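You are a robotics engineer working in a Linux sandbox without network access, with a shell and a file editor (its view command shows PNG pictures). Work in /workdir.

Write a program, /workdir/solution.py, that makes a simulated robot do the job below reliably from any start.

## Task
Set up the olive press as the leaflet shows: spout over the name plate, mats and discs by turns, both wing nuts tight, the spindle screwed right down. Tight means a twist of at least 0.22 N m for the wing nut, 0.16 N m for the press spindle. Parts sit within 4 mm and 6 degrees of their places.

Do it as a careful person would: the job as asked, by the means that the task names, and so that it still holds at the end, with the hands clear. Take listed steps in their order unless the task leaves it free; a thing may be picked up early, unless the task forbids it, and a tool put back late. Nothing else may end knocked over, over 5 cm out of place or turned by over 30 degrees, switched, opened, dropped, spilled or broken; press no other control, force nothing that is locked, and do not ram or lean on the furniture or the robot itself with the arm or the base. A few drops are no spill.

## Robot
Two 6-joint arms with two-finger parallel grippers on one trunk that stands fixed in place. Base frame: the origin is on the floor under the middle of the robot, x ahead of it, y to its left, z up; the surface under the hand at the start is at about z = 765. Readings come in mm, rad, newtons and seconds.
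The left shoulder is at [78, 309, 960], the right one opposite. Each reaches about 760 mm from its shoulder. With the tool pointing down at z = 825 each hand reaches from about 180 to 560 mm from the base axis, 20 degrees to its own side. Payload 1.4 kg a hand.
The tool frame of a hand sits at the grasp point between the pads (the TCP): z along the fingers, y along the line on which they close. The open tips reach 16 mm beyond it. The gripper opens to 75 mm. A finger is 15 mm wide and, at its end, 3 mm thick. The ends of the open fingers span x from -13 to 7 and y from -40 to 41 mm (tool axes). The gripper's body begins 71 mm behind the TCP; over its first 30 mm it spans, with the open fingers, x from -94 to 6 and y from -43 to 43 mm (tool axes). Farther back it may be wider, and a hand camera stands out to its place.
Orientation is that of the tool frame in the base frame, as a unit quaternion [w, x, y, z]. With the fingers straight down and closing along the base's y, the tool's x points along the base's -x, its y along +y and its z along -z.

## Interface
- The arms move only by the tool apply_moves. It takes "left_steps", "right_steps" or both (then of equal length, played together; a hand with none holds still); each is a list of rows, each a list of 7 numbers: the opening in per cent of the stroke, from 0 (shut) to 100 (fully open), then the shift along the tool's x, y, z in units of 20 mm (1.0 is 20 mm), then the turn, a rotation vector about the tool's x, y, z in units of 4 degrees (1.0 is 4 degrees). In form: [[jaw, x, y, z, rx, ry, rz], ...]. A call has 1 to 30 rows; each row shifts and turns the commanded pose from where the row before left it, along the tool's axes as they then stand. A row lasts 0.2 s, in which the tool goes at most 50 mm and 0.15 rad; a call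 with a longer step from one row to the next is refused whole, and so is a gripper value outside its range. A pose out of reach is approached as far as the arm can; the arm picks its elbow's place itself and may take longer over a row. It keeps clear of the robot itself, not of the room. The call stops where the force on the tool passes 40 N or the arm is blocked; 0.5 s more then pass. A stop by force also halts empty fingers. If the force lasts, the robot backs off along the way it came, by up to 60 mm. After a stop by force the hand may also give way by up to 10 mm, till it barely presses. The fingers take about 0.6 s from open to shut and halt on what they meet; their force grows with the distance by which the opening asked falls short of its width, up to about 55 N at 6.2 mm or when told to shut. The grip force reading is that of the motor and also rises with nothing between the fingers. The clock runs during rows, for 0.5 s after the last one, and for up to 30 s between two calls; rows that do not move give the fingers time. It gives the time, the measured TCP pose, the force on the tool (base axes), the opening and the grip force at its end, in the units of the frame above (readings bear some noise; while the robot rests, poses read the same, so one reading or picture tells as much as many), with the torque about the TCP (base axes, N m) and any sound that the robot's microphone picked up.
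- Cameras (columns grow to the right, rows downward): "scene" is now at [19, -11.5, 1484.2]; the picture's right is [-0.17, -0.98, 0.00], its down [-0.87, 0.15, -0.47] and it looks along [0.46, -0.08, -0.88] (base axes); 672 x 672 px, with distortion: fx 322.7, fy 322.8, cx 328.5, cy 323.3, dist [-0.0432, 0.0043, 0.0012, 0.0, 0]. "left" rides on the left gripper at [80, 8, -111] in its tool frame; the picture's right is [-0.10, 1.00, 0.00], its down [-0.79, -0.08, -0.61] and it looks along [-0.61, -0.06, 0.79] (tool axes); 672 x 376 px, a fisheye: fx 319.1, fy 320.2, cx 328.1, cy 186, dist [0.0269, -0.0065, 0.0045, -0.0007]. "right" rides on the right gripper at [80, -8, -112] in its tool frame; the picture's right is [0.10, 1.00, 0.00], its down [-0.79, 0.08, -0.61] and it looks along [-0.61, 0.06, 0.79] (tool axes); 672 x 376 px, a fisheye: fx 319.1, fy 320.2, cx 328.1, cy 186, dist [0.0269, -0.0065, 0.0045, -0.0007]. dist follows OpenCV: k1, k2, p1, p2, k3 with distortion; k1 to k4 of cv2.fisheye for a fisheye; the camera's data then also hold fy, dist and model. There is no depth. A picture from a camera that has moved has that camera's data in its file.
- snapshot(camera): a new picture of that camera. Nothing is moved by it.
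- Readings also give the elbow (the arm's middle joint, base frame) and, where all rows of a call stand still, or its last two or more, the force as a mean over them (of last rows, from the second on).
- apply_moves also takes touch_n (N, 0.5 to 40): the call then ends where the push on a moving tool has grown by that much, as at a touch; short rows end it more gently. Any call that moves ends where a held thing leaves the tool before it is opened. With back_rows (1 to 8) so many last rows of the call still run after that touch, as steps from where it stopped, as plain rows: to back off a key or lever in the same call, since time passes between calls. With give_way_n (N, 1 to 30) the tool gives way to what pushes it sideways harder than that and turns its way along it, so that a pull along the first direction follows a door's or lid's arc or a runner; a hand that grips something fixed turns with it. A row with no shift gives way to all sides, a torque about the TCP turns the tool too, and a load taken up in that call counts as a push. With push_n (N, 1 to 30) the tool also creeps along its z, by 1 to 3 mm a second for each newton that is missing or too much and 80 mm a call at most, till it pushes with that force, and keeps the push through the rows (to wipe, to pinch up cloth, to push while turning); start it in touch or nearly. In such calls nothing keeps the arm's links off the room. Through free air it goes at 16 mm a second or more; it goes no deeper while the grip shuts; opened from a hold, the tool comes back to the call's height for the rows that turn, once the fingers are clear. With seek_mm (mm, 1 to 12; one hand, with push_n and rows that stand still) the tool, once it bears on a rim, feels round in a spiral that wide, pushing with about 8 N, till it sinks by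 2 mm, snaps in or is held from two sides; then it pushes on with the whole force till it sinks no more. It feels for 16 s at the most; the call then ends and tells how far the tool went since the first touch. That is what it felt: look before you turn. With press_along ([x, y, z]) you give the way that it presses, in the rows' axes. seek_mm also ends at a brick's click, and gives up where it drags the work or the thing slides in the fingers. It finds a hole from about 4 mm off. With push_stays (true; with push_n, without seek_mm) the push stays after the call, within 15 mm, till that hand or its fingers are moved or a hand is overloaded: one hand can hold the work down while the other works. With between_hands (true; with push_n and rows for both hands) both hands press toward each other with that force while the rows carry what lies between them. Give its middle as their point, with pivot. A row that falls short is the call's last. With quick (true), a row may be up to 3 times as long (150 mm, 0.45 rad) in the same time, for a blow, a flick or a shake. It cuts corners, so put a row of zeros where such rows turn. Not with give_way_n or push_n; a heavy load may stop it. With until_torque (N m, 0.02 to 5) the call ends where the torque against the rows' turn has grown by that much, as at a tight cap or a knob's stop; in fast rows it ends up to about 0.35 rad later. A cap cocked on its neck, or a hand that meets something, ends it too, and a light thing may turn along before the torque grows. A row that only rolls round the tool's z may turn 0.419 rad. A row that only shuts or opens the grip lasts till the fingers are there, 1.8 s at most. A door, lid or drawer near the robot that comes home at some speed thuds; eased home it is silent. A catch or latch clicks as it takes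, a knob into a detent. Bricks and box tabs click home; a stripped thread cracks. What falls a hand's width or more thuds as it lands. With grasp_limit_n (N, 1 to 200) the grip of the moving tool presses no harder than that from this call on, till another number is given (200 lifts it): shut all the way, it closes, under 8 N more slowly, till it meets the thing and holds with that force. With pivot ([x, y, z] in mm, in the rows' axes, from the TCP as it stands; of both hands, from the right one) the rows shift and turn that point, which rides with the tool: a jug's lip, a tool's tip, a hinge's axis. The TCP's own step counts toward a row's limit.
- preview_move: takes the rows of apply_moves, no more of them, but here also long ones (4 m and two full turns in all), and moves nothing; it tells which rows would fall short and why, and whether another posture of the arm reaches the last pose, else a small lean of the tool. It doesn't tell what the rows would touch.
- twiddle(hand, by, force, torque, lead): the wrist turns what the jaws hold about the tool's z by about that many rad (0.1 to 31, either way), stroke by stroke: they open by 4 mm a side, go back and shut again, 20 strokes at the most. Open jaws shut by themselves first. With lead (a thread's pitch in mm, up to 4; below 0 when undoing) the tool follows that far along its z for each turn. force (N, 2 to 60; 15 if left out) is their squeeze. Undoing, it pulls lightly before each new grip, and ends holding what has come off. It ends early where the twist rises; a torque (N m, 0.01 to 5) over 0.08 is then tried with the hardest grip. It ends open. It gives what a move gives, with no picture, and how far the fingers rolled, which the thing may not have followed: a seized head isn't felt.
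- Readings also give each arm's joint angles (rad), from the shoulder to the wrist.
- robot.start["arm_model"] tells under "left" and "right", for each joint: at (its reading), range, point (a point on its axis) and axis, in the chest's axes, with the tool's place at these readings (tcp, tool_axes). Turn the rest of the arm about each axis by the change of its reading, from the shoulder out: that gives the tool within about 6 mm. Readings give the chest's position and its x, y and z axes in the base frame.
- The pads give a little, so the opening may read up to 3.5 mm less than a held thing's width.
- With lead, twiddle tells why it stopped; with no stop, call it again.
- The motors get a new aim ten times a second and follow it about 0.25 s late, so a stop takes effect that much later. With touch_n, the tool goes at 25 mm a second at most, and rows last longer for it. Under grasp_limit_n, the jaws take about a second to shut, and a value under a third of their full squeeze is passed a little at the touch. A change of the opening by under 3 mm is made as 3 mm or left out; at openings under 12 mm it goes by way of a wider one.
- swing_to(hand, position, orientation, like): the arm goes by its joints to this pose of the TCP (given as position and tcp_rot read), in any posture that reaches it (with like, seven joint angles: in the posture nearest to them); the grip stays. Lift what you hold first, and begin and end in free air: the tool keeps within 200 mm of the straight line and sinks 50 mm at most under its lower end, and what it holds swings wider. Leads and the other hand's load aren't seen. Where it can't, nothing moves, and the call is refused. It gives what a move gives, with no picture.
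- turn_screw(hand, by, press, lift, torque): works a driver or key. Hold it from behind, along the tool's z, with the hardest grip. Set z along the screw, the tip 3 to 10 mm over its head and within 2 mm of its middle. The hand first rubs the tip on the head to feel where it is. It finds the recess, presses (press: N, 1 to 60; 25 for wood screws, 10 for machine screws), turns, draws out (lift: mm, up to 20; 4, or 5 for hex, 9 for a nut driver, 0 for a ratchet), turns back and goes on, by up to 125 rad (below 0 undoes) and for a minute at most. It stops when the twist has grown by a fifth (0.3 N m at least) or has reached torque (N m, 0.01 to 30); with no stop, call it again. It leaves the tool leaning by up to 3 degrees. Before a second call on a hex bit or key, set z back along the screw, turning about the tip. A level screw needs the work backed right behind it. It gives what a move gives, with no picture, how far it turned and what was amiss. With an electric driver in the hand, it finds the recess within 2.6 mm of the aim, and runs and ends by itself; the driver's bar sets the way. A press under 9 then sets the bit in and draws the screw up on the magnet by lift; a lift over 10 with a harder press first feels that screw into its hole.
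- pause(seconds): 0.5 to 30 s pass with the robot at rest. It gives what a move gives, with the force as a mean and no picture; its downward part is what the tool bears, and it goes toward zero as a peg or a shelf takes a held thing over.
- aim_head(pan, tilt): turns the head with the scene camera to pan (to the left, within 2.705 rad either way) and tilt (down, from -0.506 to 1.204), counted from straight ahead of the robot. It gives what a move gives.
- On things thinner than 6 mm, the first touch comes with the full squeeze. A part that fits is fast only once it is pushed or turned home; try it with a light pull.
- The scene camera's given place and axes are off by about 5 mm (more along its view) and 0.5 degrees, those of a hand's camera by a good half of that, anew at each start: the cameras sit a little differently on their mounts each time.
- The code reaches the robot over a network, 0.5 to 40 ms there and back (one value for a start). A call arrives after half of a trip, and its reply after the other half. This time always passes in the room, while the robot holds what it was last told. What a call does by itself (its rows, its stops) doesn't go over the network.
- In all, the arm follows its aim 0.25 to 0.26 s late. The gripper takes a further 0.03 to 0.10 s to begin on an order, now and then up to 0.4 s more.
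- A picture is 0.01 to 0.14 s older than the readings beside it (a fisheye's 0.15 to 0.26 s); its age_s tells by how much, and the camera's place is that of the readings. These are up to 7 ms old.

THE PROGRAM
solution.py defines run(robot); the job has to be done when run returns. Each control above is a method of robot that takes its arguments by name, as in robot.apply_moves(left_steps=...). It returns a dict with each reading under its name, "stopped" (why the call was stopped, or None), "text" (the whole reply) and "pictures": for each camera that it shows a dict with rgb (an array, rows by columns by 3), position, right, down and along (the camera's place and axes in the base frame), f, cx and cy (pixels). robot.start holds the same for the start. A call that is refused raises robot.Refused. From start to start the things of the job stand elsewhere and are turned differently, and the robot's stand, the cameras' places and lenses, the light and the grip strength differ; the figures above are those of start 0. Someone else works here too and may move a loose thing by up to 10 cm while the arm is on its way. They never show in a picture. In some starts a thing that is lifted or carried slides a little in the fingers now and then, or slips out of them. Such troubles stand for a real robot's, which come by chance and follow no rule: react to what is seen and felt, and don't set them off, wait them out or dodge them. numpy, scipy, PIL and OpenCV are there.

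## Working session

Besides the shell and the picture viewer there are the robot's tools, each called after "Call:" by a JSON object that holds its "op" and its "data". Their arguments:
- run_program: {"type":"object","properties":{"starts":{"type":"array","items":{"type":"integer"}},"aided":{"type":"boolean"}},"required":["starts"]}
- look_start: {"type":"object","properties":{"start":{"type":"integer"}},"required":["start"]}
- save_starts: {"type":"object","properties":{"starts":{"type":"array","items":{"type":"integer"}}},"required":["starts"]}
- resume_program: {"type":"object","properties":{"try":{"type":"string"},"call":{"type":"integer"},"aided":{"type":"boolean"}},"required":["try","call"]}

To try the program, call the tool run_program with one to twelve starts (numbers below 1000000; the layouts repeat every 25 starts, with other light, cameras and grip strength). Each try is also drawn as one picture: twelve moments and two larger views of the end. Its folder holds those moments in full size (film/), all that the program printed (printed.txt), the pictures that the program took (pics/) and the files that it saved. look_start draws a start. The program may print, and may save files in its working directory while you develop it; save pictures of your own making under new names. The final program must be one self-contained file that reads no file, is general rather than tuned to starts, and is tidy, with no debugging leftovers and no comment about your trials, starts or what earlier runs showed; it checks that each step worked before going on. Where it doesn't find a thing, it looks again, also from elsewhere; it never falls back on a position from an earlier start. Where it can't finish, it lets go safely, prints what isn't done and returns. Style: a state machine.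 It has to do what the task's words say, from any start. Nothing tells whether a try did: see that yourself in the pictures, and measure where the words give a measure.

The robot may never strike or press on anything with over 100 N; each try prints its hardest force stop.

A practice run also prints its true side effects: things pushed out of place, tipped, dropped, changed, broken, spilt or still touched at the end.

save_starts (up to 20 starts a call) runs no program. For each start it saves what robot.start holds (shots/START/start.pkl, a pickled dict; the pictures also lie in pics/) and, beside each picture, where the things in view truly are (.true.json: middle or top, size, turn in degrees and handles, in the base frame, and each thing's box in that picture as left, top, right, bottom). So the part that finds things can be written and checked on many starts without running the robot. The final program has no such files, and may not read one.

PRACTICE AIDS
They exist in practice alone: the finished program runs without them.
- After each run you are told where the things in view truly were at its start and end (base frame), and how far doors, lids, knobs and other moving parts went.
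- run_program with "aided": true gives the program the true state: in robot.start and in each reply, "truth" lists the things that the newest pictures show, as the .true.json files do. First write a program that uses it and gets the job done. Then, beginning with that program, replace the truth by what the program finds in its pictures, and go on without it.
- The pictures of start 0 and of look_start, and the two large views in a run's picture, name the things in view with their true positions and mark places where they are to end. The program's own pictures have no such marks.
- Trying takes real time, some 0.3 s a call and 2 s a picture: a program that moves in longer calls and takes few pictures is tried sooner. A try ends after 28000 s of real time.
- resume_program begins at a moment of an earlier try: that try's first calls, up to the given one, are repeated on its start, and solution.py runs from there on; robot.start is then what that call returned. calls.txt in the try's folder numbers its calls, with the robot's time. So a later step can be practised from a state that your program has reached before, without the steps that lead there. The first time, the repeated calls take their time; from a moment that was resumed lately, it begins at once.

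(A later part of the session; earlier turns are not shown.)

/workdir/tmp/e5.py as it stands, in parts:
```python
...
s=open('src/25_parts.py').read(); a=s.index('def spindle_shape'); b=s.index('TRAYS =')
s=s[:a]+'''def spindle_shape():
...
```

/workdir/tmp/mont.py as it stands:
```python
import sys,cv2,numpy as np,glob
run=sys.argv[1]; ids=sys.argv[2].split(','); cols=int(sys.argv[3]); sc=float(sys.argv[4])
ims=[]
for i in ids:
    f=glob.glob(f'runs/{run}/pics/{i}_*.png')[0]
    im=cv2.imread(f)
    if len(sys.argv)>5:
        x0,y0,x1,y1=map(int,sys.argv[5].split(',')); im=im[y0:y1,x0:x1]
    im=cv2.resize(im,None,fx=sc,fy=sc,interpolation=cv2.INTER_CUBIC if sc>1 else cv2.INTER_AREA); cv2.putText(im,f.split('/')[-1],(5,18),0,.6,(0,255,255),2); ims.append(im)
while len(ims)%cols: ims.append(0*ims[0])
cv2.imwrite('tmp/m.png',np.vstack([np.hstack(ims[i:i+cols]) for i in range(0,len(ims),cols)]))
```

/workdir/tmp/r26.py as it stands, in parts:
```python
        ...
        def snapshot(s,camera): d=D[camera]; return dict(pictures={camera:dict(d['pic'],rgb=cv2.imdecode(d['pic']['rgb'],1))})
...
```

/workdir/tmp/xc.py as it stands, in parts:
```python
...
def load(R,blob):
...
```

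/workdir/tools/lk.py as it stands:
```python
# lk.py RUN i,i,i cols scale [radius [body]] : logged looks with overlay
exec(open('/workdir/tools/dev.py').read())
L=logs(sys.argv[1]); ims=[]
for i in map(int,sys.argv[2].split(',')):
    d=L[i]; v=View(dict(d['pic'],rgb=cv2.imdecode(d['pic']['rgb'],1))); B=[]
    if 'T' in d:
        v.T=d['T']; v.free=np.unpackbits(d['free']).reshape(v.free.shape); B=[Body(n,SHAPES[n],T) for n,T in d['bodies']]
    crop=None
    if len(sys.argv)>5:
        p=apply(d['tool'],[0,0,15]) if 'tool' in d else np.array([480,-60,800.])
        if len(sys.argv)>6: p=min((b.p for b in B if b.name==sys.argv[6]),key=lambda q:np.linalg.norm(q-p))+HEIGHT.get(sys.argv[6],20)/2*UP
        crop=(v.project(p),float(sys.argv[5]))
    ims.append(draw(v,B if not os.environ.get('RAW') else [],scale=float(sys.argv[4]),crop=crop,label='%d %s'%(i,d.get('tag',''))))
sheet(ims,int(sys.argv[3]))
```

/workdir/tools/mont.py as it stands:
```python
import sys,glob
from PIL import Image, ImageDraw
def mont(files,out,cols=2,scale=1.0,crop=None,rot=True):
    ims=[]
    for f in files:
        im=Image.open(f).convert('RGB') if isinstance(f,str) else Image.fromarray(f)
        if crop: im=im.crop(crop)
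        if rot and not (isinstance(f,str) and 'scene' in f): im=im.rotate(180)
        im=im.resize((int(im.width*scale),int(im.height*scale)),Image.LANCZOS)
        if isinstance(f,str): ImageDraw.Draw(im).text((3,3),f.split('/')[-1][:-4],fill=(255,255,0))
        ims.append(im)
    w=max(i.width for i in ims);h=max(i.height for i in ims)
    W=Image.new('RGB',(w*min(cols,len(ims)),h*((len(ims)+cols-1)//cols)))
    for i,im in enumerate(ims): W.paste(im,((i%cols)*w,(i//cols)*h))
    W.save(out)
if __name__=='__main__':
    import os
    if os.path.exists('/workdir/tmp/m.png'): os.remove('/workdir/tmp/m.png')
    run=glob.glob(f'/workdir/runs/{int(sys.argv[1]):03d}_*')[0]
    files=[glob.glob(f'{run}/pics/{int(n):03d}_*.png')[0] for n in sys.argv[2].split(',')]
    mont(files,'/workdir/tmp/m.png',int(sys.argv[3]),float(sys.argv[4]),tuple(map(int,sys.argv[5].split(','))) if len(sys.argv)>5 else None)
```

```bash
cd /workdir && grep -h -E "FIT spindle|thread (True|False)" runs/04[14]_*/log.txt runs/035_*/log.txt | awk '/FIT spindle/{print; f=1; next} f{print; if($2=="True") f=0}' | cut -c1-90 | head -90
```

```text
1023 4813s FIT spindle right w17 o33 p79 h40
  thread True [512.7 -61.8 910.8] y-109 t0.4
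958 4658s FIT spindle right w24 o40 p35 h56
  thread True [519.  -60.5 910.6] y11 t0.2
1004 4959s FIT spindle right w24 o40 p30 h55
  thread True [509.6 -57.8 911.3] y10 t0.2
990 4810s FIT spindle right w24 o40 p34 h56
  thread True [513.  -58.1 911.7] y11 t0.2
1020 4705s FIT spindle right w24 o40 p55 h75
  thread True [541.8  -6.4 911.4] y30 t1.1
933 4759s FIT spindle right w25 o41 p26 h50
  thread True [509.2 -64.7 912. ] y-10 t0.7
931 4552s FIT spindle right w25 o41 p30 h50
  thread True [508.3 -58.3 913.1] y-10 t0.4
1062 5047s FIT spindle right w24 o40 p35 h65
  thread True [505.4 -64.9 911.5] y20 t1.2
974 4523s FIT spindle right w24 o40 p30 h51
  thread True [509.1 -62.1 911.4] y31 t0.4
1177 5199s FIT spindle right w24 o40 p55 h75
  thread False [550.6 -14.7 923.6] y30 t0.2
  thread True [549.6 -14.  910.2] y31 t0.7
1004 4901s FIT spindle right w24 o40 p55 h46
  thread True [539.8  -3.2 910.5] y1 t0.5
1008 5132s FIT spindle right w12 o28 p59 h34
  thread True [512.4 -60.3 908.5] y60 t0.4
978 4876s FIT spindle right w24 o40 p30 h54
  thread True [505.4 -60.7 910.9] y9 t0.6
959 4789s FIT spindle right w12 o28 p75 h39
  thread True [510.8 -58.4 910.8] y59 t1.3
971 4996s FIT spindle right w25 o41 p30 h50
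  thread True [508.7 -63.7 911. ] y-10 t0.7
1135 5593s FIT spindle right w24 o40 p55 h75
  thread True [550.4 -15.6 911.4] y30 t0.6
956 4090s FIT spindle right w11 o27 p88 h38
  thread True [509.8 -60.5 909.7] y-110 t0.6
995 5141s FIT spindle right w24 o40 p30 h55
  thread True [509.6 -63.6 912.4] y-20 t0.4
966 4748s FIT spindle right w17 o33 p79 h40
  thread True [507.1 -59.1 910.8] y-109 t0.8
994 5022s FIT spindle right w24 o40 p35 h65
  thread True [506.7 -59.  910.9] y21 t0.6
950 3769s FIT spindle right w12 o28 p75 h72
  thread True [513.  -63.  911.5] y-70 t0.4
979 3874s FIT spindle right w17 o33 p80 h40
  thread True [509.9 -63.1 910.7] y-110 t0.4
925 3790s FIT spindle right w12 o28 p58 h39
  thread True [511.4 -63.6 909.5] y70 t0.8
1024 3931s FIT spindle right w24 o40 p35 h55
  thread True [507.9 -62.5 911.6] y10 t0.3
971 3875s FIT spindle right w24 o40 p30 h56
  thread True [508.6 -63.4 911.6] y10 t0.3
1010 4182s FIT spindle right w25 o41 p35 h60
  thread True [510.6 -57.1 912.1] y0 t0.1
960 3974s FIT spindle right w24 o40 p30 h56
  thread True [510.2 -62.1 912.6] y10 t0.4
986 4075s FIT spindle right w17 o33 p79 h49
  thread True [506.9 -60.3 910.9] y-100 t0.3
1016 4215s FIT spindle right w12 o28 p62 h31
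  thread True [506.4 -65.4 908.2] y39 t1.0
957 3786s FIT spindle right w25 o41 p34 h51
  thread True [505.2 -60.  911.2] y-9 t0.6
```

```bash
cd /workdir && python tmp/mont.py 046_start203 331,337,342,343,355,356,490,491,508,512,518,525,533,534,547,548 3 0.9
```

```text
(no output)
```

View /workdir/tmp/m.png

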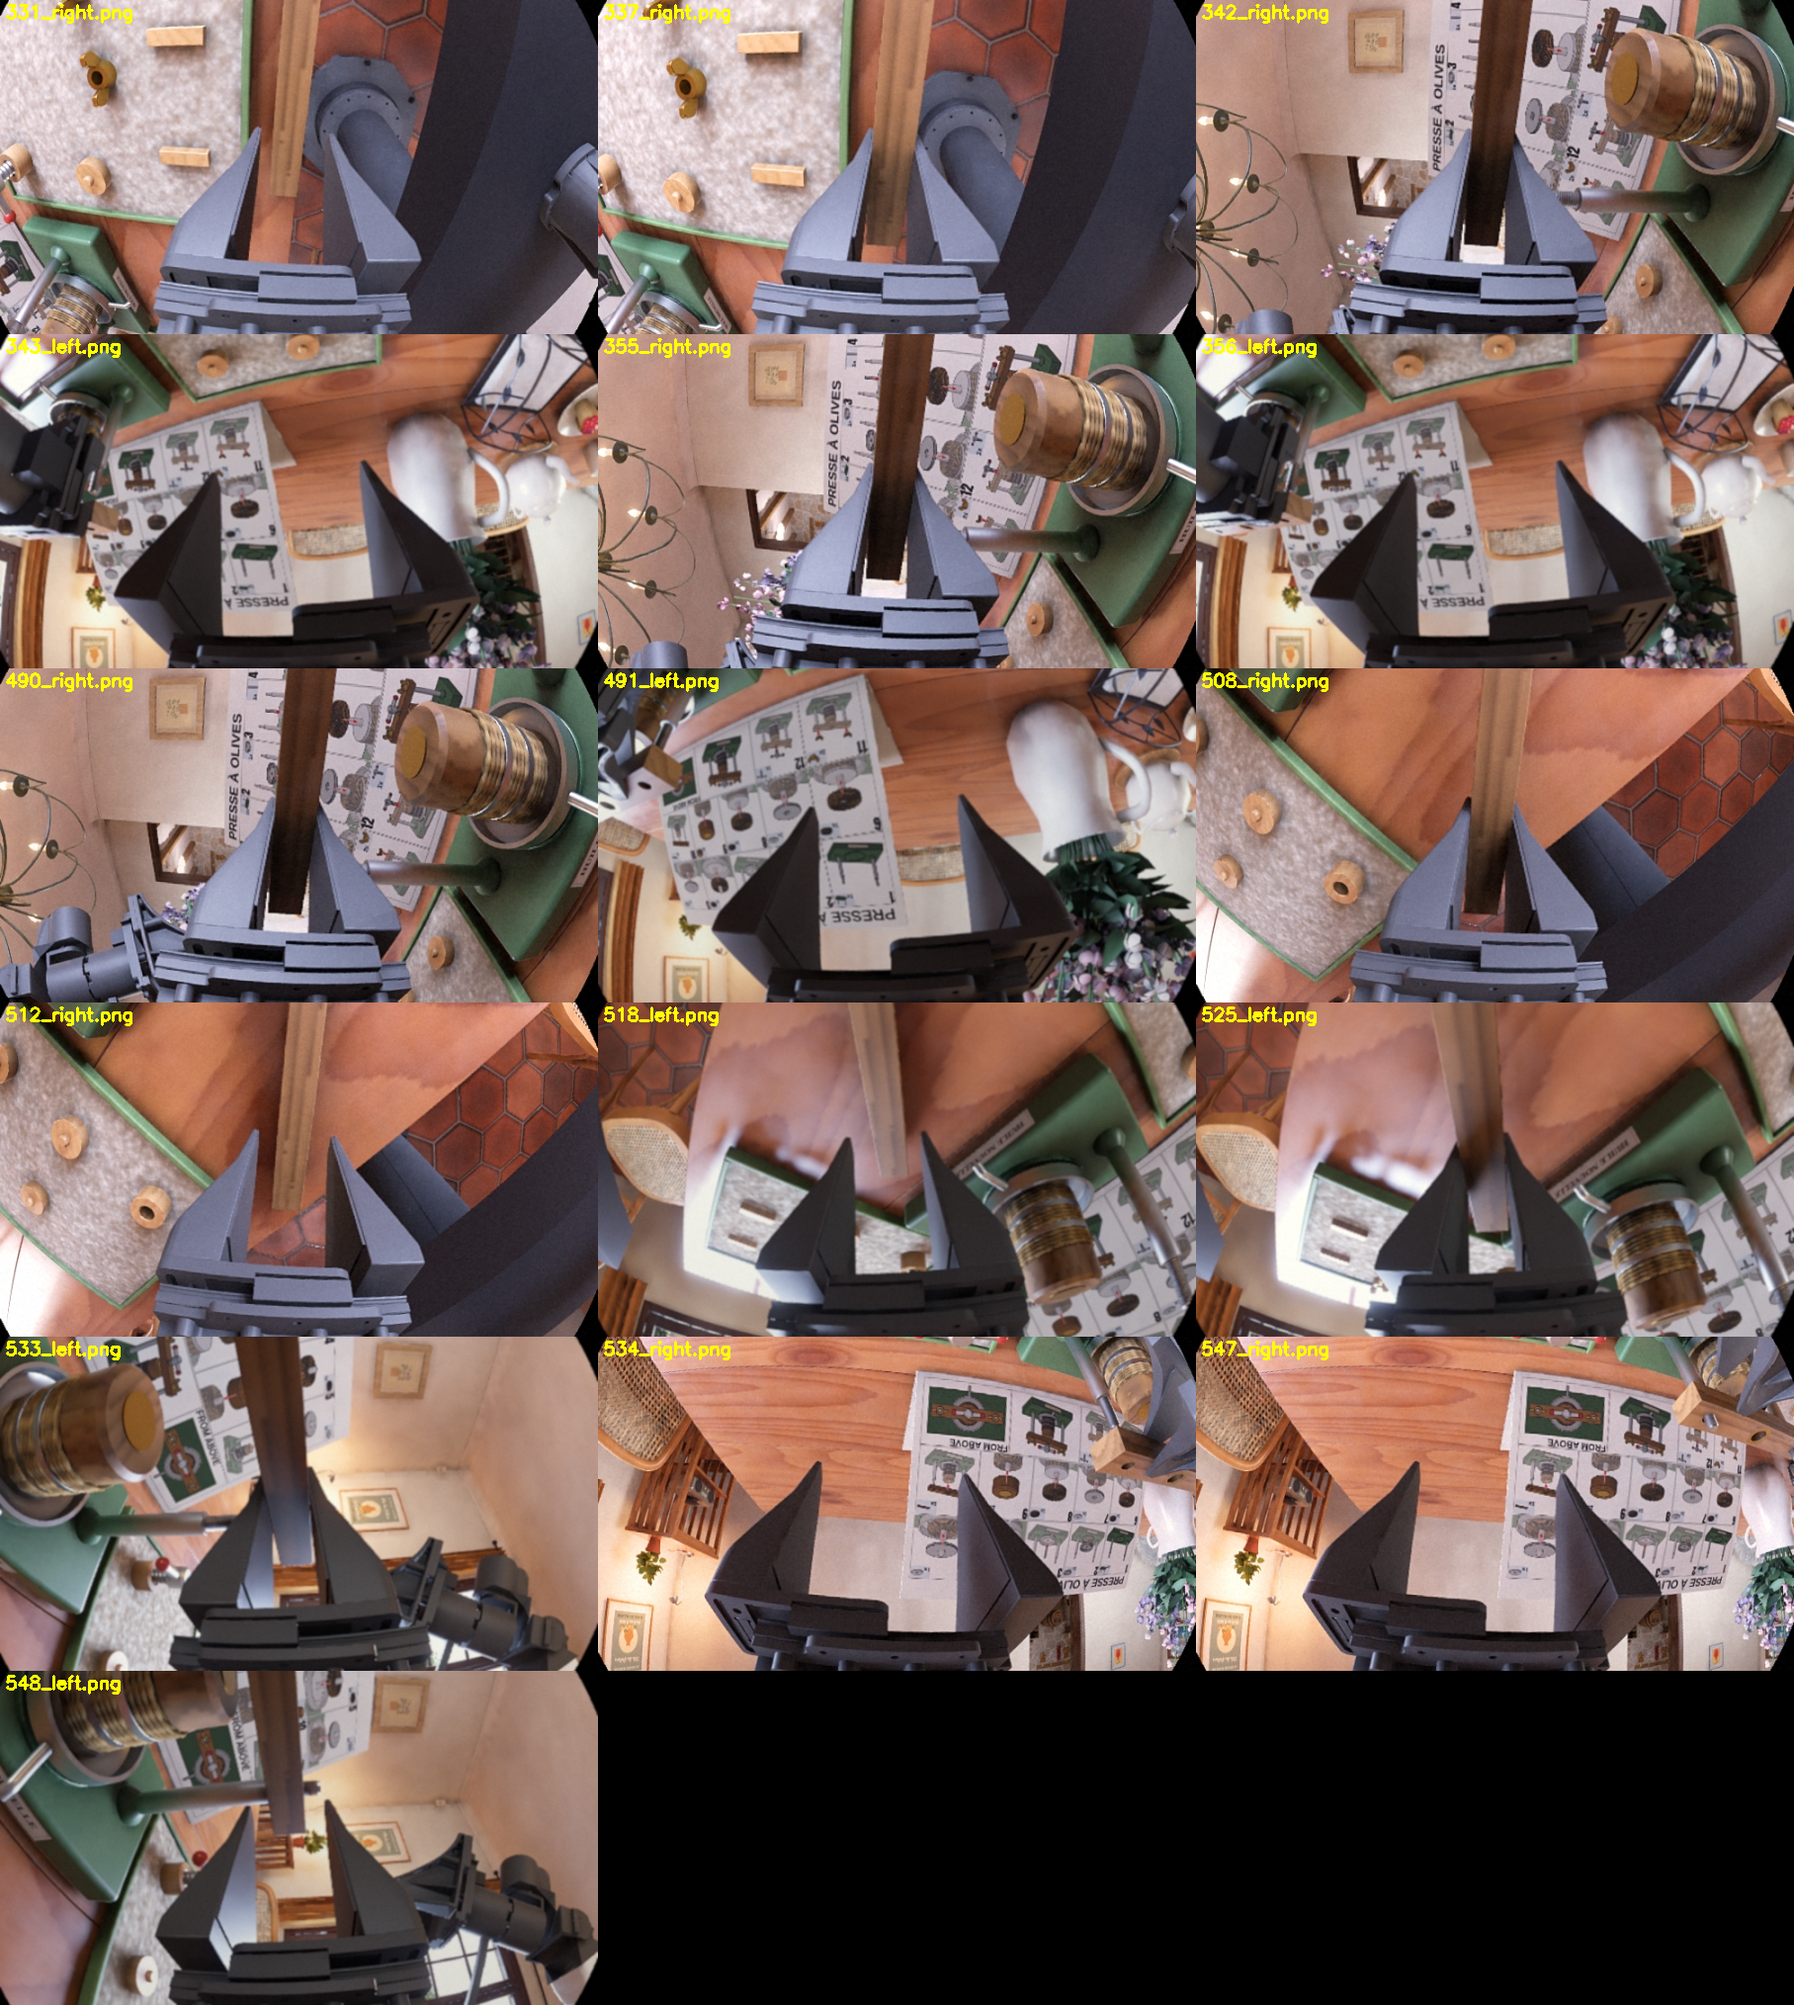

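```bash
cd /workdir && for r in 046_start219 046_start212 046_start211; do ls runs/$r/pics | grep png | sort -n | tail -32| tr '\n' ' ' | sed 's/.png//g; s/_right/r/g; s/_left/l/g'; echo; done; ls -d runs/*start3 runs/*start28 runs/*start53 runs/*start78 runs/*start103 runs/*start128 runs/*start153 runs/*start178 2>/dev/null
```

```text
910r 921r 931r 942r 952r 977r 984r 990r 991l 1004l 1005r 1011r 1022r 1032r 1043r 1054r 1066r 1075r 1088r 1097r 1109r 1119r 1129r 1140r 1151r 1161r 1172r 1182r 1194r 1205r 1216r 1227r 
954r 964r 974r 986r 996r 1006r 1067r 1073r 1078r 1079l 1092l 1093r 1099l 1114r 1126l 1138r 1150r 1163r 1176r 1188r 1200r 1213r 1224r 1236r 1247r 1256r 1267r 1277r 1290r 1299r 1310r 1320r 
996r 1006r 1017r 1028r 1039r 1063r 1068r 1074r 1075l 1088l 1089r 1095r 1105r 1115r 1127r 1136r 1147r 1157r 1170r 1182r 1193r 1202r 1215r 1225r 1237r 1247r 1259r 1269r 1279r 1289r 1299r 1309r 
runs/009_start3
runs/019_start28
runs/025_start53
runs/028_start103
runs/034_start128
runs/041_start153
runs/042_start103
runs/045_start103
```

```bash
cd /workdir && cat > tmp/mont2.py <<'E'
import sys,cv2,numpy as np,glob
ims=[]
for spec in sys.argv[3:]:
    run,i,x,y=spec.split(':'); x=int(x); y=int(y)
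    f=glob.glob(f'runs/046_start{run}/pics/{i}_*.png')[0]
    im=cv2.imread(f); w=int(sys.argv[2])
    if w:
        x0=min(max(x-w//2,0),672-w); y0=min(max(y-w//2,0),376-w); im=cv2.resize(im[y0:y0+w,x0:x0+w],(480,480),interpolation=cv2.INTER_CUBIC)
    cv2.putText(im,spec,(5,18),0,.6,(0,255,255),2); ims.append(im)
cols=int(sys.argv[1])
while len(ims)%cols: ims.append(0*ims[0])
cv2.imwrite('tmp/m.png',np.vstack([np.hstack(ims[i:i+cols]) for i in range(0,len(ims),cols)]))
E
python tmp/mont2.py 2 0 203:1260:0:0 219:990:0:0 212:1078:0:0 211:1074:0:0 203:568:0:0 203:918:0:0
```

```text
(no output)
```

View /workdir/tmp/m.png

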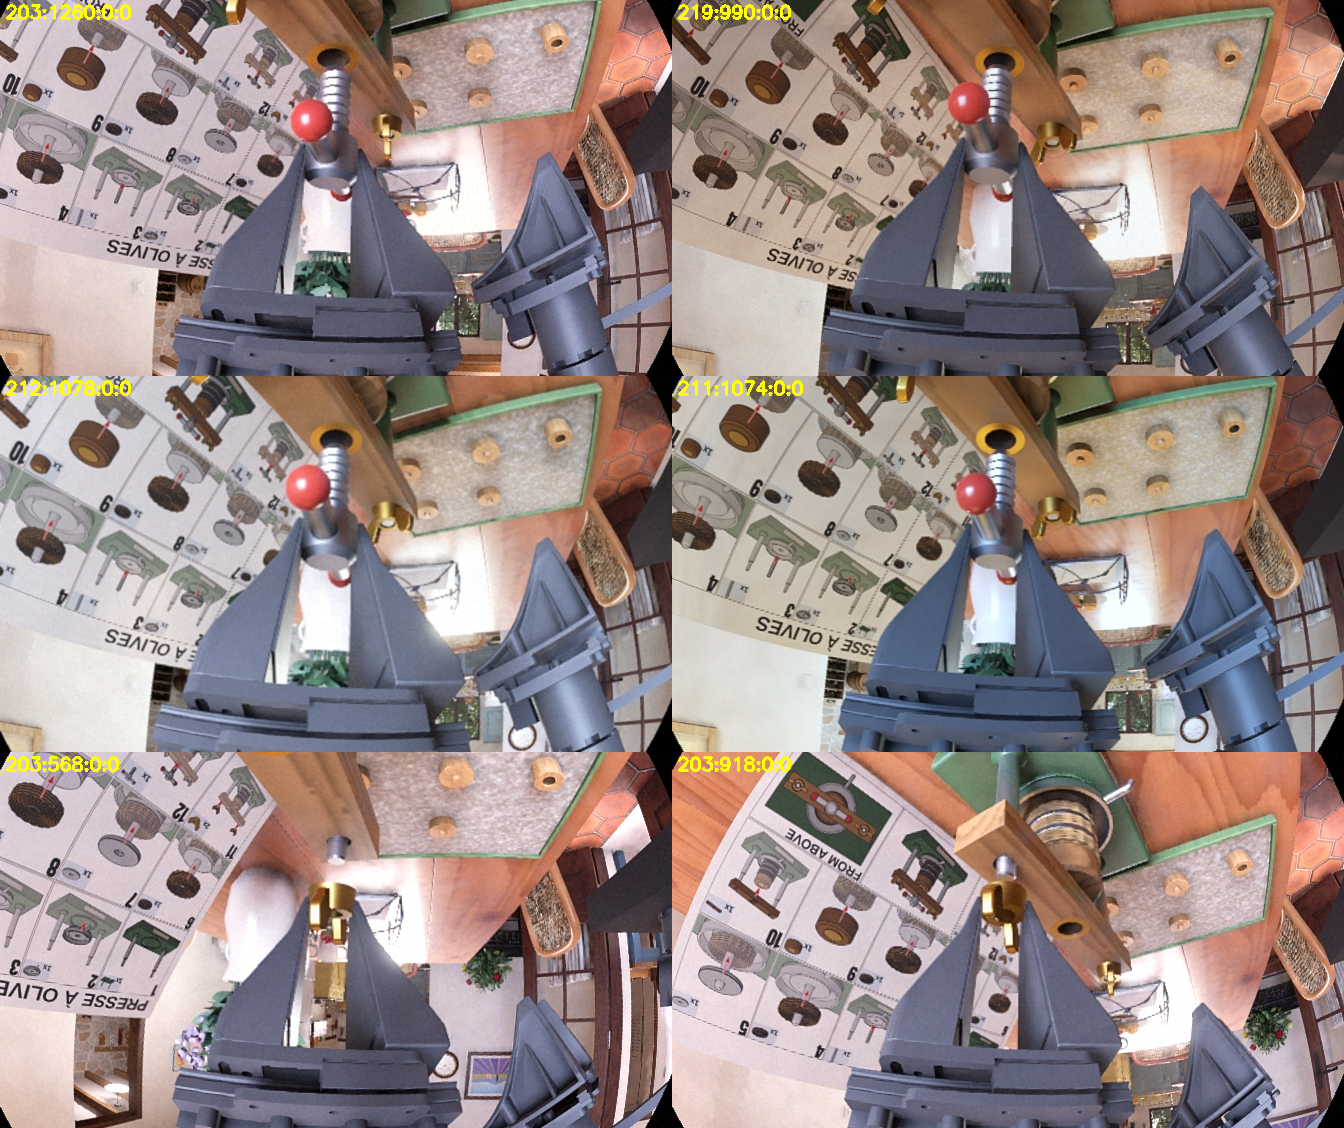

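```bash
cd /workdir && python - <<'E'
import json,glob
for d in sorted(glob.glob('shots/*'),key=lambda s:int(s.split('/')[-1]) if s.split('/')[-1].isdigit() else -1)[:60]:
    fs=glob.glob(d+'/pics/*scene*.true.json')
    if not fs: continue
    T=json.load(open(fs[0])); T=T if isinstance(T,list) else T.get('things',T)
    for t in T:
        if t['name']=='cross beam' and (t['tilt']>20 or d.endswith('/0')): print(d,t)
E
grep -h "beam" runs/045_start103/log.txt | cut -c1-150 | head -20; grep -h "beam" runs/041_start153/log.txt | cut -c1-150 | head -20
```

```text
shots/0 {'name': 'cross beam', 'centre': [330.0, -306.0, 791.0], 'size': [194.0, 32.0, 20.0], 'yaw': -91.0, 'tilt': 0, 'foot_top_z': [781.0, 801.0], 'box': [384, 314, 467, 340]}
shots/3 {'name': 'cross beam', 'centre': [251.0, -340.0, 781.0], 'size': [194.0, 32.0, 20.0], 'yaw': -92.0, 'tilt': 90, 'foot_top_z': [765.0, 797.0], 'box': [417, 357, 510, 382]}
shots/12 {'name': 'cross beam', 'centre': [262.0, -371.0, 782.0], 'size': [194.0, 32.0, 20.0], 'yaw': -88.0, 'tilt': 30, 'foot_top_z': [765.0, 798.0], 'box': [426, 314, 512, 344]}
  found beam [ 262.9 -341.7  781.7] y178 t90.7
310 1759s PICK beam right w20 o36 p10 h77
  [59]r beam 0.57/84 d0.2/0.9 [ 263.4 -341.5  781.2] y178 t91.3 TRUE [251.0, -340.0] z765.0 y-92 t90
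  [60]r beam 0.62/62 d4.8/4.1 [ 263.1 -342.   809.6] y174 t92.1 TRUE [252.0, -339.0] z788.0 y-92 t90
321 1787s CARRY beam 
324 1839s FIT beam right w21 o37 p91 h-6
  [61]r beam 0.73/67 d9.6/8.3 [520.6 -60.2 939.5] y8 t2.7 TRUE [519.0, -62.0] z938.0 y98 t2
  [62]l beam 0.55/65 d4.1/1.1 [519.8 -64.2 939.1] y9 t1.8 TRUE [519.0, -62.0] z938.0 y98 t2
  [63]r beam 0.71/61 d2.1/1.8 [511.4 -57.2 935.1] y2 t0.8 TRUE [510.0, -57.0] z935.0 y90 t0
  [64]l beam 0.60/59 d1.0/1.1 [510.5 -56.7 934.9] y1 t0.7 TRUE [510.0, -57.0] z935.0 y90 t0
  [65]r beam 0.61/61 d1.4/0.5 [512.  -60.1 935.4] y1 t0.3 TRUE [510.0, -59.0] z935.0 y90 t1
  [66]l beam 0.67/12 d0.1/0.1 [512.  -60.1 935.3] y1 t0.4 TRUE [510.0, -59.0] z935.0 y90 t1
  [67]r beam 0.61/61 d0.6/0.5 [511.6 -60.4 935.4] y1 t0.2 TRUE [509.0, -60.0] z935.0 y89 t1
  [68]l beam 0.71/11 d0.3/0.3 [511.6 -60.7 935.4] y1 t0.2 TRUE [509.0, -60.0] z935.0 y89 t1
  [69]r beam 0.70/67 d0.6/0.2 [511.5 -60.2 932.7] y1 t0.5 TRUE [509.0, -60.0] z932.0 y89 t2
  [70]l beam 0.63/84 d1.6/1.5 [509.9 -60.  932.5] y-0 t0.4 TRUE [509.0, -60.0] z932.0 y89 t2
  [71]r beam 0.69/67 d1.0/0.8 [510.6 -59.3 932.8] y-0 t0.8 TRUE [509.0, -59.0] z931.0 y89 t2
  [72]l beam 0.68/86 d0.8/0.7 [509.9 -59.3 932.6] y-1 t0.7 TRUE [509.0, -59.0] z931.0 y89 t2
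403 2257s INSPECT beam 
  [73]l beam 0.60/88 d1.8/0.6 [511.2 -59.  896.7] y0 t0.6 TRUE [510.0, -59.0] z897.0 y90 t0
  found beam [ 265.8 -339.9  782.3] y179 t90.5
278 1401s PICK beam right w20 o36 p10 h85
  [54]r beam 0.61/97 d0.3/0.7 [ 265.7 -341.   780.9] y178 t90.0 
  [55]r beam 0.51/61 d0.5/0.7 [ 265.1 -340.5  805. ] y178 t89.4 
289 1429s CARRY beam 
292 1472s FIT beam right w21 o37 p89 h-10
  [56]r beam 0.72/67 d2.4/1.0 [517.1 -59.3 939.1] y1 t0.5 
  [57]l beam 0.68/67 d1.0/0.3 [516.3 -59.8 939.1] y1 t0.5 
  [58]r beam 0.70/68 d1.0/0.5 [514.5 -59.2 934.4] y0 t0.3 
  [59]l beam 0.65/68 d0.9/0.7 [513.6 -59.4 934.3] y-0 t0.2 
315 1590s INSPECT beam 
  [60]l beam 0.61/87 d1.4/0.3 [514.4 -59.4 896.4] y0 t0.5 
  [61]r beam 0.68/77 d0.3/0.2 [514.7 -59.3 896.3] y0 t0.5  LOW leaflet 0.08/55
```

```bash
cd /workdir && cat src/32_search.py src/55_find.py src/65_moves.py; cat tools/b.py
```

```text
# ------------------------------------------------------------------ searching a picture

HINTS = np.array([ANY, GREEN, RED, YELLOW, LIGHT], float)
DIRECTIONS, CELLS = 16, 56


class EdgeMaps:
    """For each colour hint and direction, how well each pixel's neighbourhood shows such an edge."""

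    def __init__(self, view):
        self.view = view
        gain = 170.0 / (view.colour[..., :1] + 50.0)
        gx, gy = (cv2.Sobel(view.colour, -1, *axis, scale=0.25) * gain for axis in ((1, 0), (0, 1)))
        whole = np.sum(gx * gx + gy * gy, 2) + 1e-3
        self.maps = np.zeros((len(HINTS), DIRECTIONS, *whole.shape), np.uint8)
        disc = cv2.getStructuringElement(cv2.MORPH_ELLIPSE, (5, 5))
        for k in range(DIRECTIONS):
            step = gx * np.float32(np.cos(2 * np.pi * k / DIRECTIONS)) + gy * np.float32(np.sin(2 * np.pi * k / DIRECTIONS))
            power = np.sum(step * step, 2)
            square = (power / whole) ** 3
            for i, hint in enumerate(HINTS):
                s = (1.3 * np.maximum(step @ hint.astype(np.float32), 0)) ** 2 if hint.any() else power
                near = cv2.dilate((square * 250 * s / (s + 22.0 ** 2)).astype(np.uint8), disc)
                self.maps[i, k] = (cv2.blur(near, (3, 3)) + 1) * view.free

    def best_shift(self, body, span):
        """The score and the pose of the body's best match within a square about its place."""
        o = Outline(self.view, [body], whole=True)
        total = np.cumsum(o.weight)
        chosen = np.searchsorted(total, (np.arange(48) + 0.5) / 48 * total[-1])
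        hint = np.argmax(o.hint[chosen] @ HINTS.T, 1)
        way = np.round(np.arctan2(*o.normal[chosen].T[::-1]) * DIRECTIONS / (2 * np.pi)).astype(int) % DIRECTIONS
        knots, cells = np.linspace(-0.5, 0.5, 4), np.linspace(-0.5, 0.5, CELLS)
        blend = (np.vander(cells, 4) @ np.linalg.inv(np.vander(knots))).astype(np.float32)
        shifts = span * np.stack(np.meshgrid(knots, knots, [0.0], indexing="ij"), -1)[:, :, 0]
        uv = self.view.project(o.points[chosen, None, None] + shifts).astype(np.float32) + 0.5
        height, width = self.view.free.shape
        u, v = (np.clip(blend @ uv[..., i] @ blend.T, 0, n - 1).astype(np.int32) for i, n in enumerate((width, height)))
        hits = self.maps.take(v * width + u + ((hint * DIRECTIONS + way) * height * width).astype(np.int32)[:, None, None])
        score = hits.sum(0, np.int32) / (250.0 * (0.7 * np.maximum(np.count_nonzero(hits, 0), 24) + 0.3 * 48))
        i, j = np.unravel_index(score.argmax(), score.shape)
        return score[i, j], pose(p=(span * cells[i], span * cells[j], 0)) @ body.T

    def candidates(self, body, stances, centres, span, most, plausible=lambda body: True):
        """The best few poses of a body in any of these stances near any of these places."""
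        found = [self.best_shift(body.copy(pose(p=centre) @ stance), span) for centre in centres for stance in stances]
        kept = []
        for score, T in sorted(found, key=lambda f: -f[0])[:60]:
            crowd = sum(np.linalg.norm(T[:3, 3] - other[:3, 3]) < 25 for other in kept)
            if score > 0.3 and len(kept) < most and crowd < 2 and plausible(body.copy(T)):
                kept.append(T)
        return kept


def tiles(lo, hi, span):
    xs, ys = ((a + b) / 2 + span * (np.arange(n) - (n - 1) / 2) for a, b in zip(lo, hi) for n in [int((b - a) / span) + 1])
    return [np.array([x, y, TABLE]) for x in xs for y in ys]


def evidence_for(views, body, others):
    fits = [fit_one(view, body.copy(), spread(1, 1, 1, 2), others, (5, 2)) for view in views
            if np.linalg.norm(body.p - view.T[:3, 3]) < 520]
    return sum((share - 0.27) * amount for share, amount, _ in fits)


def likeliest(views, choices, others):
    """That one of several poses or shapes of a thing for which the pictures hold the most evidence."""
    return max(choices, key=lambda body: evidence_for(views, body, others))


def retwist(views, body, degrees, others):
    """Turns a part about its axis, by up to so many degrees, if the pictures speak clearly for that; gives the angle.

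    The evidence for a small mark, such as the spout, is added up from call to call.
    """
    angles, marked = np.arange(-degrees, degrees, 4), body.name in MARKS
    marks = [Body(body.name, MARKS.get(body.name, body.shape), body.T @ turned(a)) for a in np.radians(angles)]
    evidence = np.array([evidence_for(views, mark, others + [body] * marked) for mark in marks])
    doubt = PARTS[body.name].reluctance * np.minimum(np.sqrt(np.abs(angles) / 30), 1)
    best = angles[np.argmax(evidence + body.votes - doubt)]
    if marked:
        body.votes = np.roll(0.8 * body.votes + maximum_filter1d(evidence, 9, mode="wrap"), -best // 4)
    body.T = body.T @ turned(np.radians(best))
    return best


# ------------------------------------------------------------------ finding things

LOOSE, PERCHED, SOCKETED = spread(6, 8, 10, 8), spread(3, 5, 6, 8), spread(1, 0.2, 1.5, 8)


def find_furniture(view):
    """The base, the trays and the leaflet in the head camera's picture, with their joint covariance."""
    maps, found = EdgeMaps(view), []
    for name, stances, count in (("base", headings(-90, 91, 6), 1), ("tray", headings(-135, 45, 4), 2),
                                 ("leaflet", headings(-45, 46, 3), 1)):
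        pattern = Body(name, SHAPES[name], np.eye(4))
        tries = [pattern.copy(T) for T in maps.candidates(pattern, stances, tiles((200, -550), (790, 550), 300), 300, 9)]
        shares = {b: fit_one(view, b, spread(8, 6, 0.5, 3), found[:1], (6, 4, 3, 2))[0] for b in tries}
        for body in sorted(tries, key=lambda b: -shares[b]):
            same = [b for b in found if b.name == name]
            if shares[body] > 0.42 and len(same) < count and all(np.linalg.norm(body.p - b.p) > 230 for b in same):
                found.append(body)
        if name != "leaflet" and sum(b.name == name for b in found) < count:
            return None
    for body in found:
        body.T = turned(yaw_of(body.T), [*body.p[:2], TABLE])
    cov = block_diag(spread(5, 7, 0.5, 0.5), *[spread(25, 0.05, 0.02, 4)] * len(found))
    return found, fit(view, found, cov, reaches=(6, 4, 3, 2))[2][6:, 6:] + block_diag(*[spread(1, 0.01, 0.01, 0.3)] * len(found))


class Search:
    """The pictures taken in search of missing parts; these may be as they were lost, or on perches on the press."""

    def __init__(self, world, lost, perches):
        self.world, self.lost, self.perches = world, lost, perches
        self.views, self.eyes, self.maps, self.leads = [], [], {}, {}
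        middles = np.array([b.p[:2] for b in world.named("tray", "base")])
        self.bounds = middles.min(0) - (210, 250), middles.max(0) + (170, 250)
        self.ground = np.array(tiles(*self.bounds, 25))
        self.need = 0.1 + sum(np.exp(-np.sum((self.ground - b.p)[:, :2] ** 2, 1) / 140 ** 2) for b in lost or world.named("tray"))

    def covered(self, view):
        return view.shows(view.project(self.ground)) * np.clip(2.2 - np.linalg.norm(self.ground - view.T[:3, 3], axis=1) / 240, 0, 1)

    def add(self, view):
        self.need *= 1 - 0.6 * self.covered(view)
        self.eyes.append(view.T[:3, 3])
        self.maps.clear()
        felt = np.vstack([view.tints(tray) for tray in self.world.named("tray")])
        if len(felt) > 10:
            view.felt = np.median(felt, 0)
            known = Outline(view, self.world.named("base"), self.world.named(*PARTS))
            cv2.polylines(view.free, np.int32(known.uv[:, None] + known.run[:, None] * [[-3], [3]] + 0.5), False, 0, 2)
            self.views.append(view)

    def overlooks(self, sample_view):
        """Arms and tool poses over and between the trays, those first that show the most ground still to be searched."""
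        middles = np.array([b.p[:2] for b in self.world.named("tray")])
        view, found = copy.copy(sample_view), []
        for arm, spot, heading, pitch in itertools.product(
                self.world.arms, tiles(middles.min(0) - (230, 120), middles.max(0) + (70, 120), 50), (-30, 0, 30), (0, 20)):
            T = grasp(spot + 165 * UP, heading, pitch)
            view.T = T @ arm.mount
            if effort(arm, T[None])[0] < 2 and all(np.linalg.norm(view.T[:3, 3] - eye) > 70 for eye in self.eyes):
                found.append((self.covered(view) @ self.need, arm, T))
        return [(arm, T) for _, arm, T in sorted(found, key=lambda f: -f[0])]

    def leads_in(self, view, name):
        """Poses in which the view may show such a part, each with the evidence that it needs and its covariance."""
        if view not in self.maps:
            self.maps[view] = EdgeMaps(view)
        base, pattern, upright = self.world.named("base")[0], Body(name, SHAPES[name], np.eye(4)), PARTS[name].rests[0]
        centres = [c + (FELT + 3) * UP for c in tiles(*self.bounds, 130)] + list(apply(base.T, [(0, y, BASE_TOP) for y in (-50, 50)]))
        centres = [c for c in [*centres, *self.perches.get(name, ())] if np.linalg.norm(c - view.T[:3, 3]) < 450
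                   and view.shows(view.project(np.array(tiles(c[:2] - 65, c[:2] + 65, 30)))).mean() > 0.15]
        for rest in PARTS[name].rests:
            stances = headings(0, rest.period, rest.step, rest.T)
            for T in self.maps[view].candidates(pattern, stances, centres, 130, 6, lambda b: self.colour_share(b, [view]) > 0.2):
                yield T, rest.evidence, LOOSE
        yield from ((b.T, upright.evidence, LOOSE) for b in self.lost[-1:] if b.name == name)
        stands = [(apply(b.T, b.shape.sockets[name]), 2.5, SOCKETED) for b in self.world.named("tray") if name in b.shape.sockets]
        for foot, evidence, cov in stands + [(foot, upright.evidence, PERCHED) for foot in self.perches.get(name, ())]:
            stances = [pattern.copy(moved(T, foot)) for T in headings(0, upright.period, 10)]
            yield likeliest([view], stances, self.world.bodies).T, evidence, cov

    def colour_share(self, body, views):
        tint = np.array(PARTS[body.name].tint)
        tints = np.vstack([view.tints(body, self.world.bodies) - view.felt for view in views])
        return np.sum(np.linalg.norm((tints - tint[:2]) / tint[2:], axis=1) < 1) / (len(tints) + 5)

    def weigh(self, body, first, needed, cov):
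        """Fits a lead in all views near it; gives its merit, over 1 if it is sure, and its covariance."""
        others = self.world.bodies
        views = sorted((v for v in self.views if v is first or np.linalg.norm(body.p - v.T[:3, 3]) < 520),
                       key=lambda v: (v is not first) * np.linalg.norm(body.p - v.T[:3, 3]))
        for view in views:
            trial = body.copy()
            share, amount, after = fit_one(view, trial, cov + spread(0.5, 0.2, 0.3, 0.3), others, (8, 5, 3, 2))
            if share > 0.25 and amount > 8:
                body.T, cov = trial.T, after
            elif view is first:
                return 0.0, cov
        share, amount = np.array([fit_one(v, body.copy(), spread(0.7, 0.7, 1, 1), others, (2,))[:2] for v in views]).T
        colour = self.colour_share(body, views)
        evidence = (share - 0.3) @ amount * min(colour + 0.2, 0.7) * (colour > 0.25)
        return min(evidence / needed, max(10 * share @ amount / (amount.sum() + 3) - 3, 0) ** 4), cov

    def trust(self, body):
        """Sinks each time that a find at this place has come to nothing."""
        return 0.6 ** sum(np.linalg.norm(body.core.mean(0) - b.core.mean(0)) < 15 for b in self.lost)

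    def find(self, name, count, least):
        """Adds up to so many parts of this kind, of at least this merit, to the world."""
        found = []
        for view in self.views if count else ():
            if (view, name) not in self.leads:
                self.leads[view, name] = list(self.leads_in(view, name))
            for T, needed, cov in self.leads[view, name]:
                body = Body(name, SHAPES[name], T)
                found.append((*self.weigh(body, view, needed, cov), body))
        for merit, cov, body in sorted(found, key=lambda f: -f[0] * self.trust(f[2])):
            others = self.world.bodies
            if count and merit > least and Room(self.world.others(*self.world.named("leaflet"))).bears(body):
                if name == "pan":
                    retwist(self.views, body, 180, others)
                if name == "beam":
                    body.T = likeliest(self.views, [body.copy(body.T @ tipped(0, a, 10)) for a in range(0, 360, 15)], others).T
                self.world.add(body, cov + spread(0.7, 0.3, 1, 2))
                count -= 1


# ------------------------------------------------------------------ choosing arms and grips

STAND_OFF, HOVER, FIRST_TURN = 40.0, 12.0, 60


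class Hold(collections.namedtuple("Hold", "arm grip turn opening way")):
    """How a part is taken, and the way, in the tool's axes, by which the open fingers leave it."""

    def back(self, T, distance=STAND_OFF):
        return T @ pose(p=distance * self.way)


def effort(arm, tools, stretch=0.0):
    """The cost of tool poses near the arm's limits or like those at which something went wrong."""
    ease = ease_of(*arm.joints(tools))
    wariness = sum(6 * np.exp(-np.sum((tools - T) ** 2 @ [12, 12, 12, 70.0 ** -2], -1)) for T in arm.mishaps)
    return np.where(ease + stretch > 1, np.maximum(24 - ease, 0) ** 2 / 45 + np.maximum(6 - ease, 0) + wariness, np.inf)


def tightness(gap):
    return np.where(gap > 0.2, 0.5 * np.maximum(4 - gap, 0) ** 2, np.inf)


class Berth:
    """A pose in which a part lies or is to lie, and the cost there of each arm, grip and equal turn of the part.

    The fingers may graze things, and the arm may stretch beyond its usual margin, by so many mm.
    """

    def __init__(self, arms, room, body, grips, turns, rises, swing=0, graze=0.0, stretch=0.0):
        self.arms, self.room, self.body, self.grips, self.turns, self.rises = arms, room, body, grips, turns, rises
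        self.graze, self.stretch = graze, stretch
        held = turns @ np.array([grip.T for grip in grips])[:, None]
        self.tools = raised(body.T @ held, rises[0])
        self.stations = [raised(body.T @ held, dz) for dz in np.linspace(*rises, 4)[1:]]
        self.stations += [body.T @ turn @ held for turn in headings(-swing, 0, 20)]
        lowest = self.tools[..., 2, 3] + np.array([(T[:, 2, :3] @ hull_at(round(grip.width) + 8).corners.T).min(1)
                                                   for T, grip in zip(self.tools, grips)])
        self.floor = tightness(lowest - TABLE + graze)
        common = np.array([grip.cost for grip in grips])[:, None] + 12 * self.tools[..., 2, 1] ** 2 + self.floor
        self.cost = np.array([effort(arm, np.array([self.tools, *self.stations[2:]]), stretch).max(0) + common for arm in arms])
        self.holds = {}

    def check(self, index):
        """Adds to one cost what nearness to other things costs; tells whether that was known already."""
        if index in self.holds:
            return True
        arm, grip, turn, T = self.arms[index[0]], self.grips[index[1]], self.turns[index[2]], self.tools[index[1:]]
        carried = min(self.room.hand_gap(station[index[1:]], grip.width) for station in [self.tools, *self.stations])
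        part = Room([self.body.copy(T @ inv(grip.T))])
        best = (np.inf, None)
        ways = (unit(T[2, :3] * [1, 0, 1]), 0.0), (-UP, 0.5)
        for (way, detour), (spare, risk) in itertools.product(ways, ((16, 0.0), (8, 1.0))):
            hold = Hold(arm, grip, turn, min(grip.width + spare, STROKE), way)
            backs = [hold.back(T, d) for d in (0, 8, 20, STAND_OFF)]
            if tightness(carried + self.graze) + detour + risk < best[0] and effort(arm, backs[-1], self.stretch) < np.inf:
                gap = min(carried, *[self.room.hand_gap(back, hold.opening) for back in backs])
                cost = tightness(gap + self.graze) + detour + risk
                if cost < best[0] and min(part.hand_gap(back, hold.opening) for back in backs) > 0.2:
                    best = (cost, hold)
        self.cost[index] += best[0] - self.floor[index[1:]] - 1.0
        self.holds[index] = best[1]
        return False


def cheapest_chain(berths, legs):
    """The cost and the legs of the best way to take a part from the first berth to the second, by way of others."""
    table = np.array([berth.cost.min(2).ravel() for berth in berths])
    while True:
        reached, came = np.r_[0.0, np.full(len(berths) - 1, np.inf)], {}
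        for _ in range(legs):
            lifted = reached[:, None] + table
            total = lifted.min(0) + table + 12.0
            for i in np.flatnonzero(total.min(1) < reached - 1e-6):
                k = total[i].argmin()
                reached[i], came[i] = total[i, k], (lifted[:, k].argmin(), k)
        chain, known, i = [], True, 1
        while i in came:
            source, k = came[i]
            leg = []
            for j in (source, i):
                a, g = divmod(k, len(berths[j].grips))
                index = (a, g, berths[j].cost[a, g].argmin())
                known &= berths[j].check(index)
                table[j, k] = berths[j].cost[a, g].min()
                leg.append((berths[j], berths[j].holds[index]))
            chain, i = [leg] + chain, source
        if known:
            return reached[1], chain


def free_spots(world, room):
    """Places between the trays and on them that lie farthest from everything."""
    rims = np.vstack([apply(b.T, b.shape.beads[:, :3])[:, :2] for b in world.named("tray", "base")])
    spots = np.array(tiles(rims.min(0), rims.max(0), 15))
    spots = spots[Delaunay(rims).find_simplex(spots[:, None, :2] + [(-40, 0), (40, 0), (0, -40), (0, 40)]).min(1) >= 0]
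    clearance = np.array([np.linalg.norm(room.beads[:, :2] - spot[:2], axis=1).min() for spot in spots])
    for _ in range(3):
        spot = spots[clearance.argmax()]
        clearance[np.linalg.norm(spots - spot, axis=1) < 50] = 0
        yield spot + FELT * UP * (room.distance(spot[None] + 4 * UP) < 0)


def lift_height(room, body):
    return next((dz for dz in range(25, 110, 5) if room.load_gap(body.shape, raised(body.T, dz)) > 10), 110)


def plan_move(world, body, seat=None, rises=None, graze=0.0):
    """The cost of bringing a part to its seat, or without one to a free spot, and the legs of the way."""
    part, arms = PARTS[body.name], world.arms
    room = Room(world.others(body) + [TRUNK])
    grips = part.grips + ([Grip(inv(body.local), body.holder.opening + 2)] if body.holder else [])
    start = Berth(arms, room, body, grips, part.turns, (0, lift_height(room, body)), graze=graze)
    if body.holder:
        index = (arms.index(body.holder), len(grips) - 1, 0)
        start.cost[:] = np.inf
        start.cost[index], start.holds[index] = 0.0, None

    def relays(drop):
        stays = [body.copy(moved(T, spot)) for spot in free_spots(world, room) for rest in part.rests if rest.steady
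                 for T in headings(0, rest.period, 20, rest.T)]
        return [Berth(arms, room, stay, grips, part.turns, (drop, drop + 30))
                for stay in stays if room.load_gap(stay.shape, raised(stay.T, 6)) > 4]

    if seat is None:
        for drop in (0, 6, 15, 35):
            plans = [plan for relay in relays(drop) for plan in [cheapest_chain([start, relay], 1)] if plan[1]]
            if plans:
                return min(plans, key=lambda plan: plan[0])
        return np.inf, []
    threaded = body.name in THREADS
    goal = Berth(arms, room, body.copy(seat), grips, ROUND if threaded else part.turns, rises, FIRST_TURN * threaded,
                 stretch=2.0 * bool(body.holder))
    if body.name == "nut":
        # Held by the ends of its wings, a nut is hidden from the other camera and tips at the first touch.
        goal.cost[:, [grip.width > 30 for grip in grips]] += 70
    cost, chain = cheapest_chain([start, goal], 1)
    for drop, good_enough in ((0, 30), (15, np.inf), (35, np.inf)):
        if cost >= good_enough:
            cost, chain = cheapest_chain([start, goal, *relays(drop)], 3)
    return (cost, chain) if chain or graze or body.holder else plan_move(world, body, seat, rises, 2.5)


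def plan_stroke(berth, yaw, handicap):
    """The holds at both ends of the longest clockwise stroke for a nut or the spindle, and its angle."""
    steps = len(ROUND)
    firsts = [int(np.ceil(np.degrees(yaw) / 10)) + half for half in (0, steps // 2)]
    order = (np.array(firsts)[:, None] - np.arange(16)) % steps
    extra = np.array([[handicap(arm, grip) for grip in berth.grips] for arm in berth.arms])
    while True:
        mean = np.cumsum(berth.cost[:, :, order], 3) / np.arange(1, 17)
        worth = 10.0 * np.arange(16) - 6 * mean - extra[:, :, None, None] - np.where(np.arange(16) < 3, np.inf, 0)
        a, g, half, n = np.unravel_index(worth.argmax(), worth.shape)
        if worth.max() == -np.inf:
            raise Setback("no hold to turn the %s by" % berth.body.name)
        if all([berth.check((a, g, i)) for i in order[half, :n + 1]]):
            first, last = (berth.holds[a, g, order[half, i]] for i in (0, n))
            return first._replace(turn=TWOFOLD[half]), last, 10 * n - (-np.degrees(yaw)) % 10
# b.py [final] [UNTIL=n] [SURVEY=1] [RUN call [state]] : build solution.py
import sys,glob,pickle,base64
A=sys.argv[1:]; s=''.join(open(f).read() for f in sorted(glob.glob('/workdir/src/*.py')))
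if 'final' not in A:
    s+=open('/workdir/tmp/harness.py').read()+''.join(a+'\n' for a in A if '=' in a); A=[a for a in A if '=' not in a]
    if A:
        d=sorted(glob.glob('/workdir/runs/*%s*/'%A[0]))[-1]; S=pickle.load(open(d+'states.pkl','rb')); k=[k for k in S if k[0]==int(A[1]) and (len(A)<3 or k[1]==A[2])][0]
        s+='RESUME=%r\nBLOB=%r\n'%(k,base64.b64encode(S[k]).decode()); print(d,k)
compile(s,'s','exec'); open('/workdir/solution.py','w').write(s)
```

```bash
cd /workdir && python tools/lk.py 045_start103 59,61,62,63 2 1.0 && cp solution.py tmp/final_046.py && cat > solution.py <<'E'
def run(robot):
    r = robot.snapshot(camera="scene")
    for t in r["truth"]:
        if t["name"] in ("cross beam", "press spindle", "pressing block", "wing nut"):
            print(t)
E
grep -n snapshot runs/046_start203/calls.txt | sed -n 85,100p
```

```text
477:477 1260.6 s snapshot
478:478 1261.0 s snapshot
491:491 1301.1 s snapshot
492:492 1301.5 s snapshot
499:499 1319.6 s snapshot
505:505 1335.2 s snapshot
511:511 1354.8 s snapshot
512:512 1355.2 s snapshot
525:525 1397.6 s snapshot
526:526 1398.0 s snapshot
532:532 1409.0 s snapshot
543:543 1436.3 s snapshot
553:553 1461.2 s snapshot
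565:565 1492.8 s snapshot
576:576 1523.0 s snapshot
587:587 1550.5 s snapshot
```

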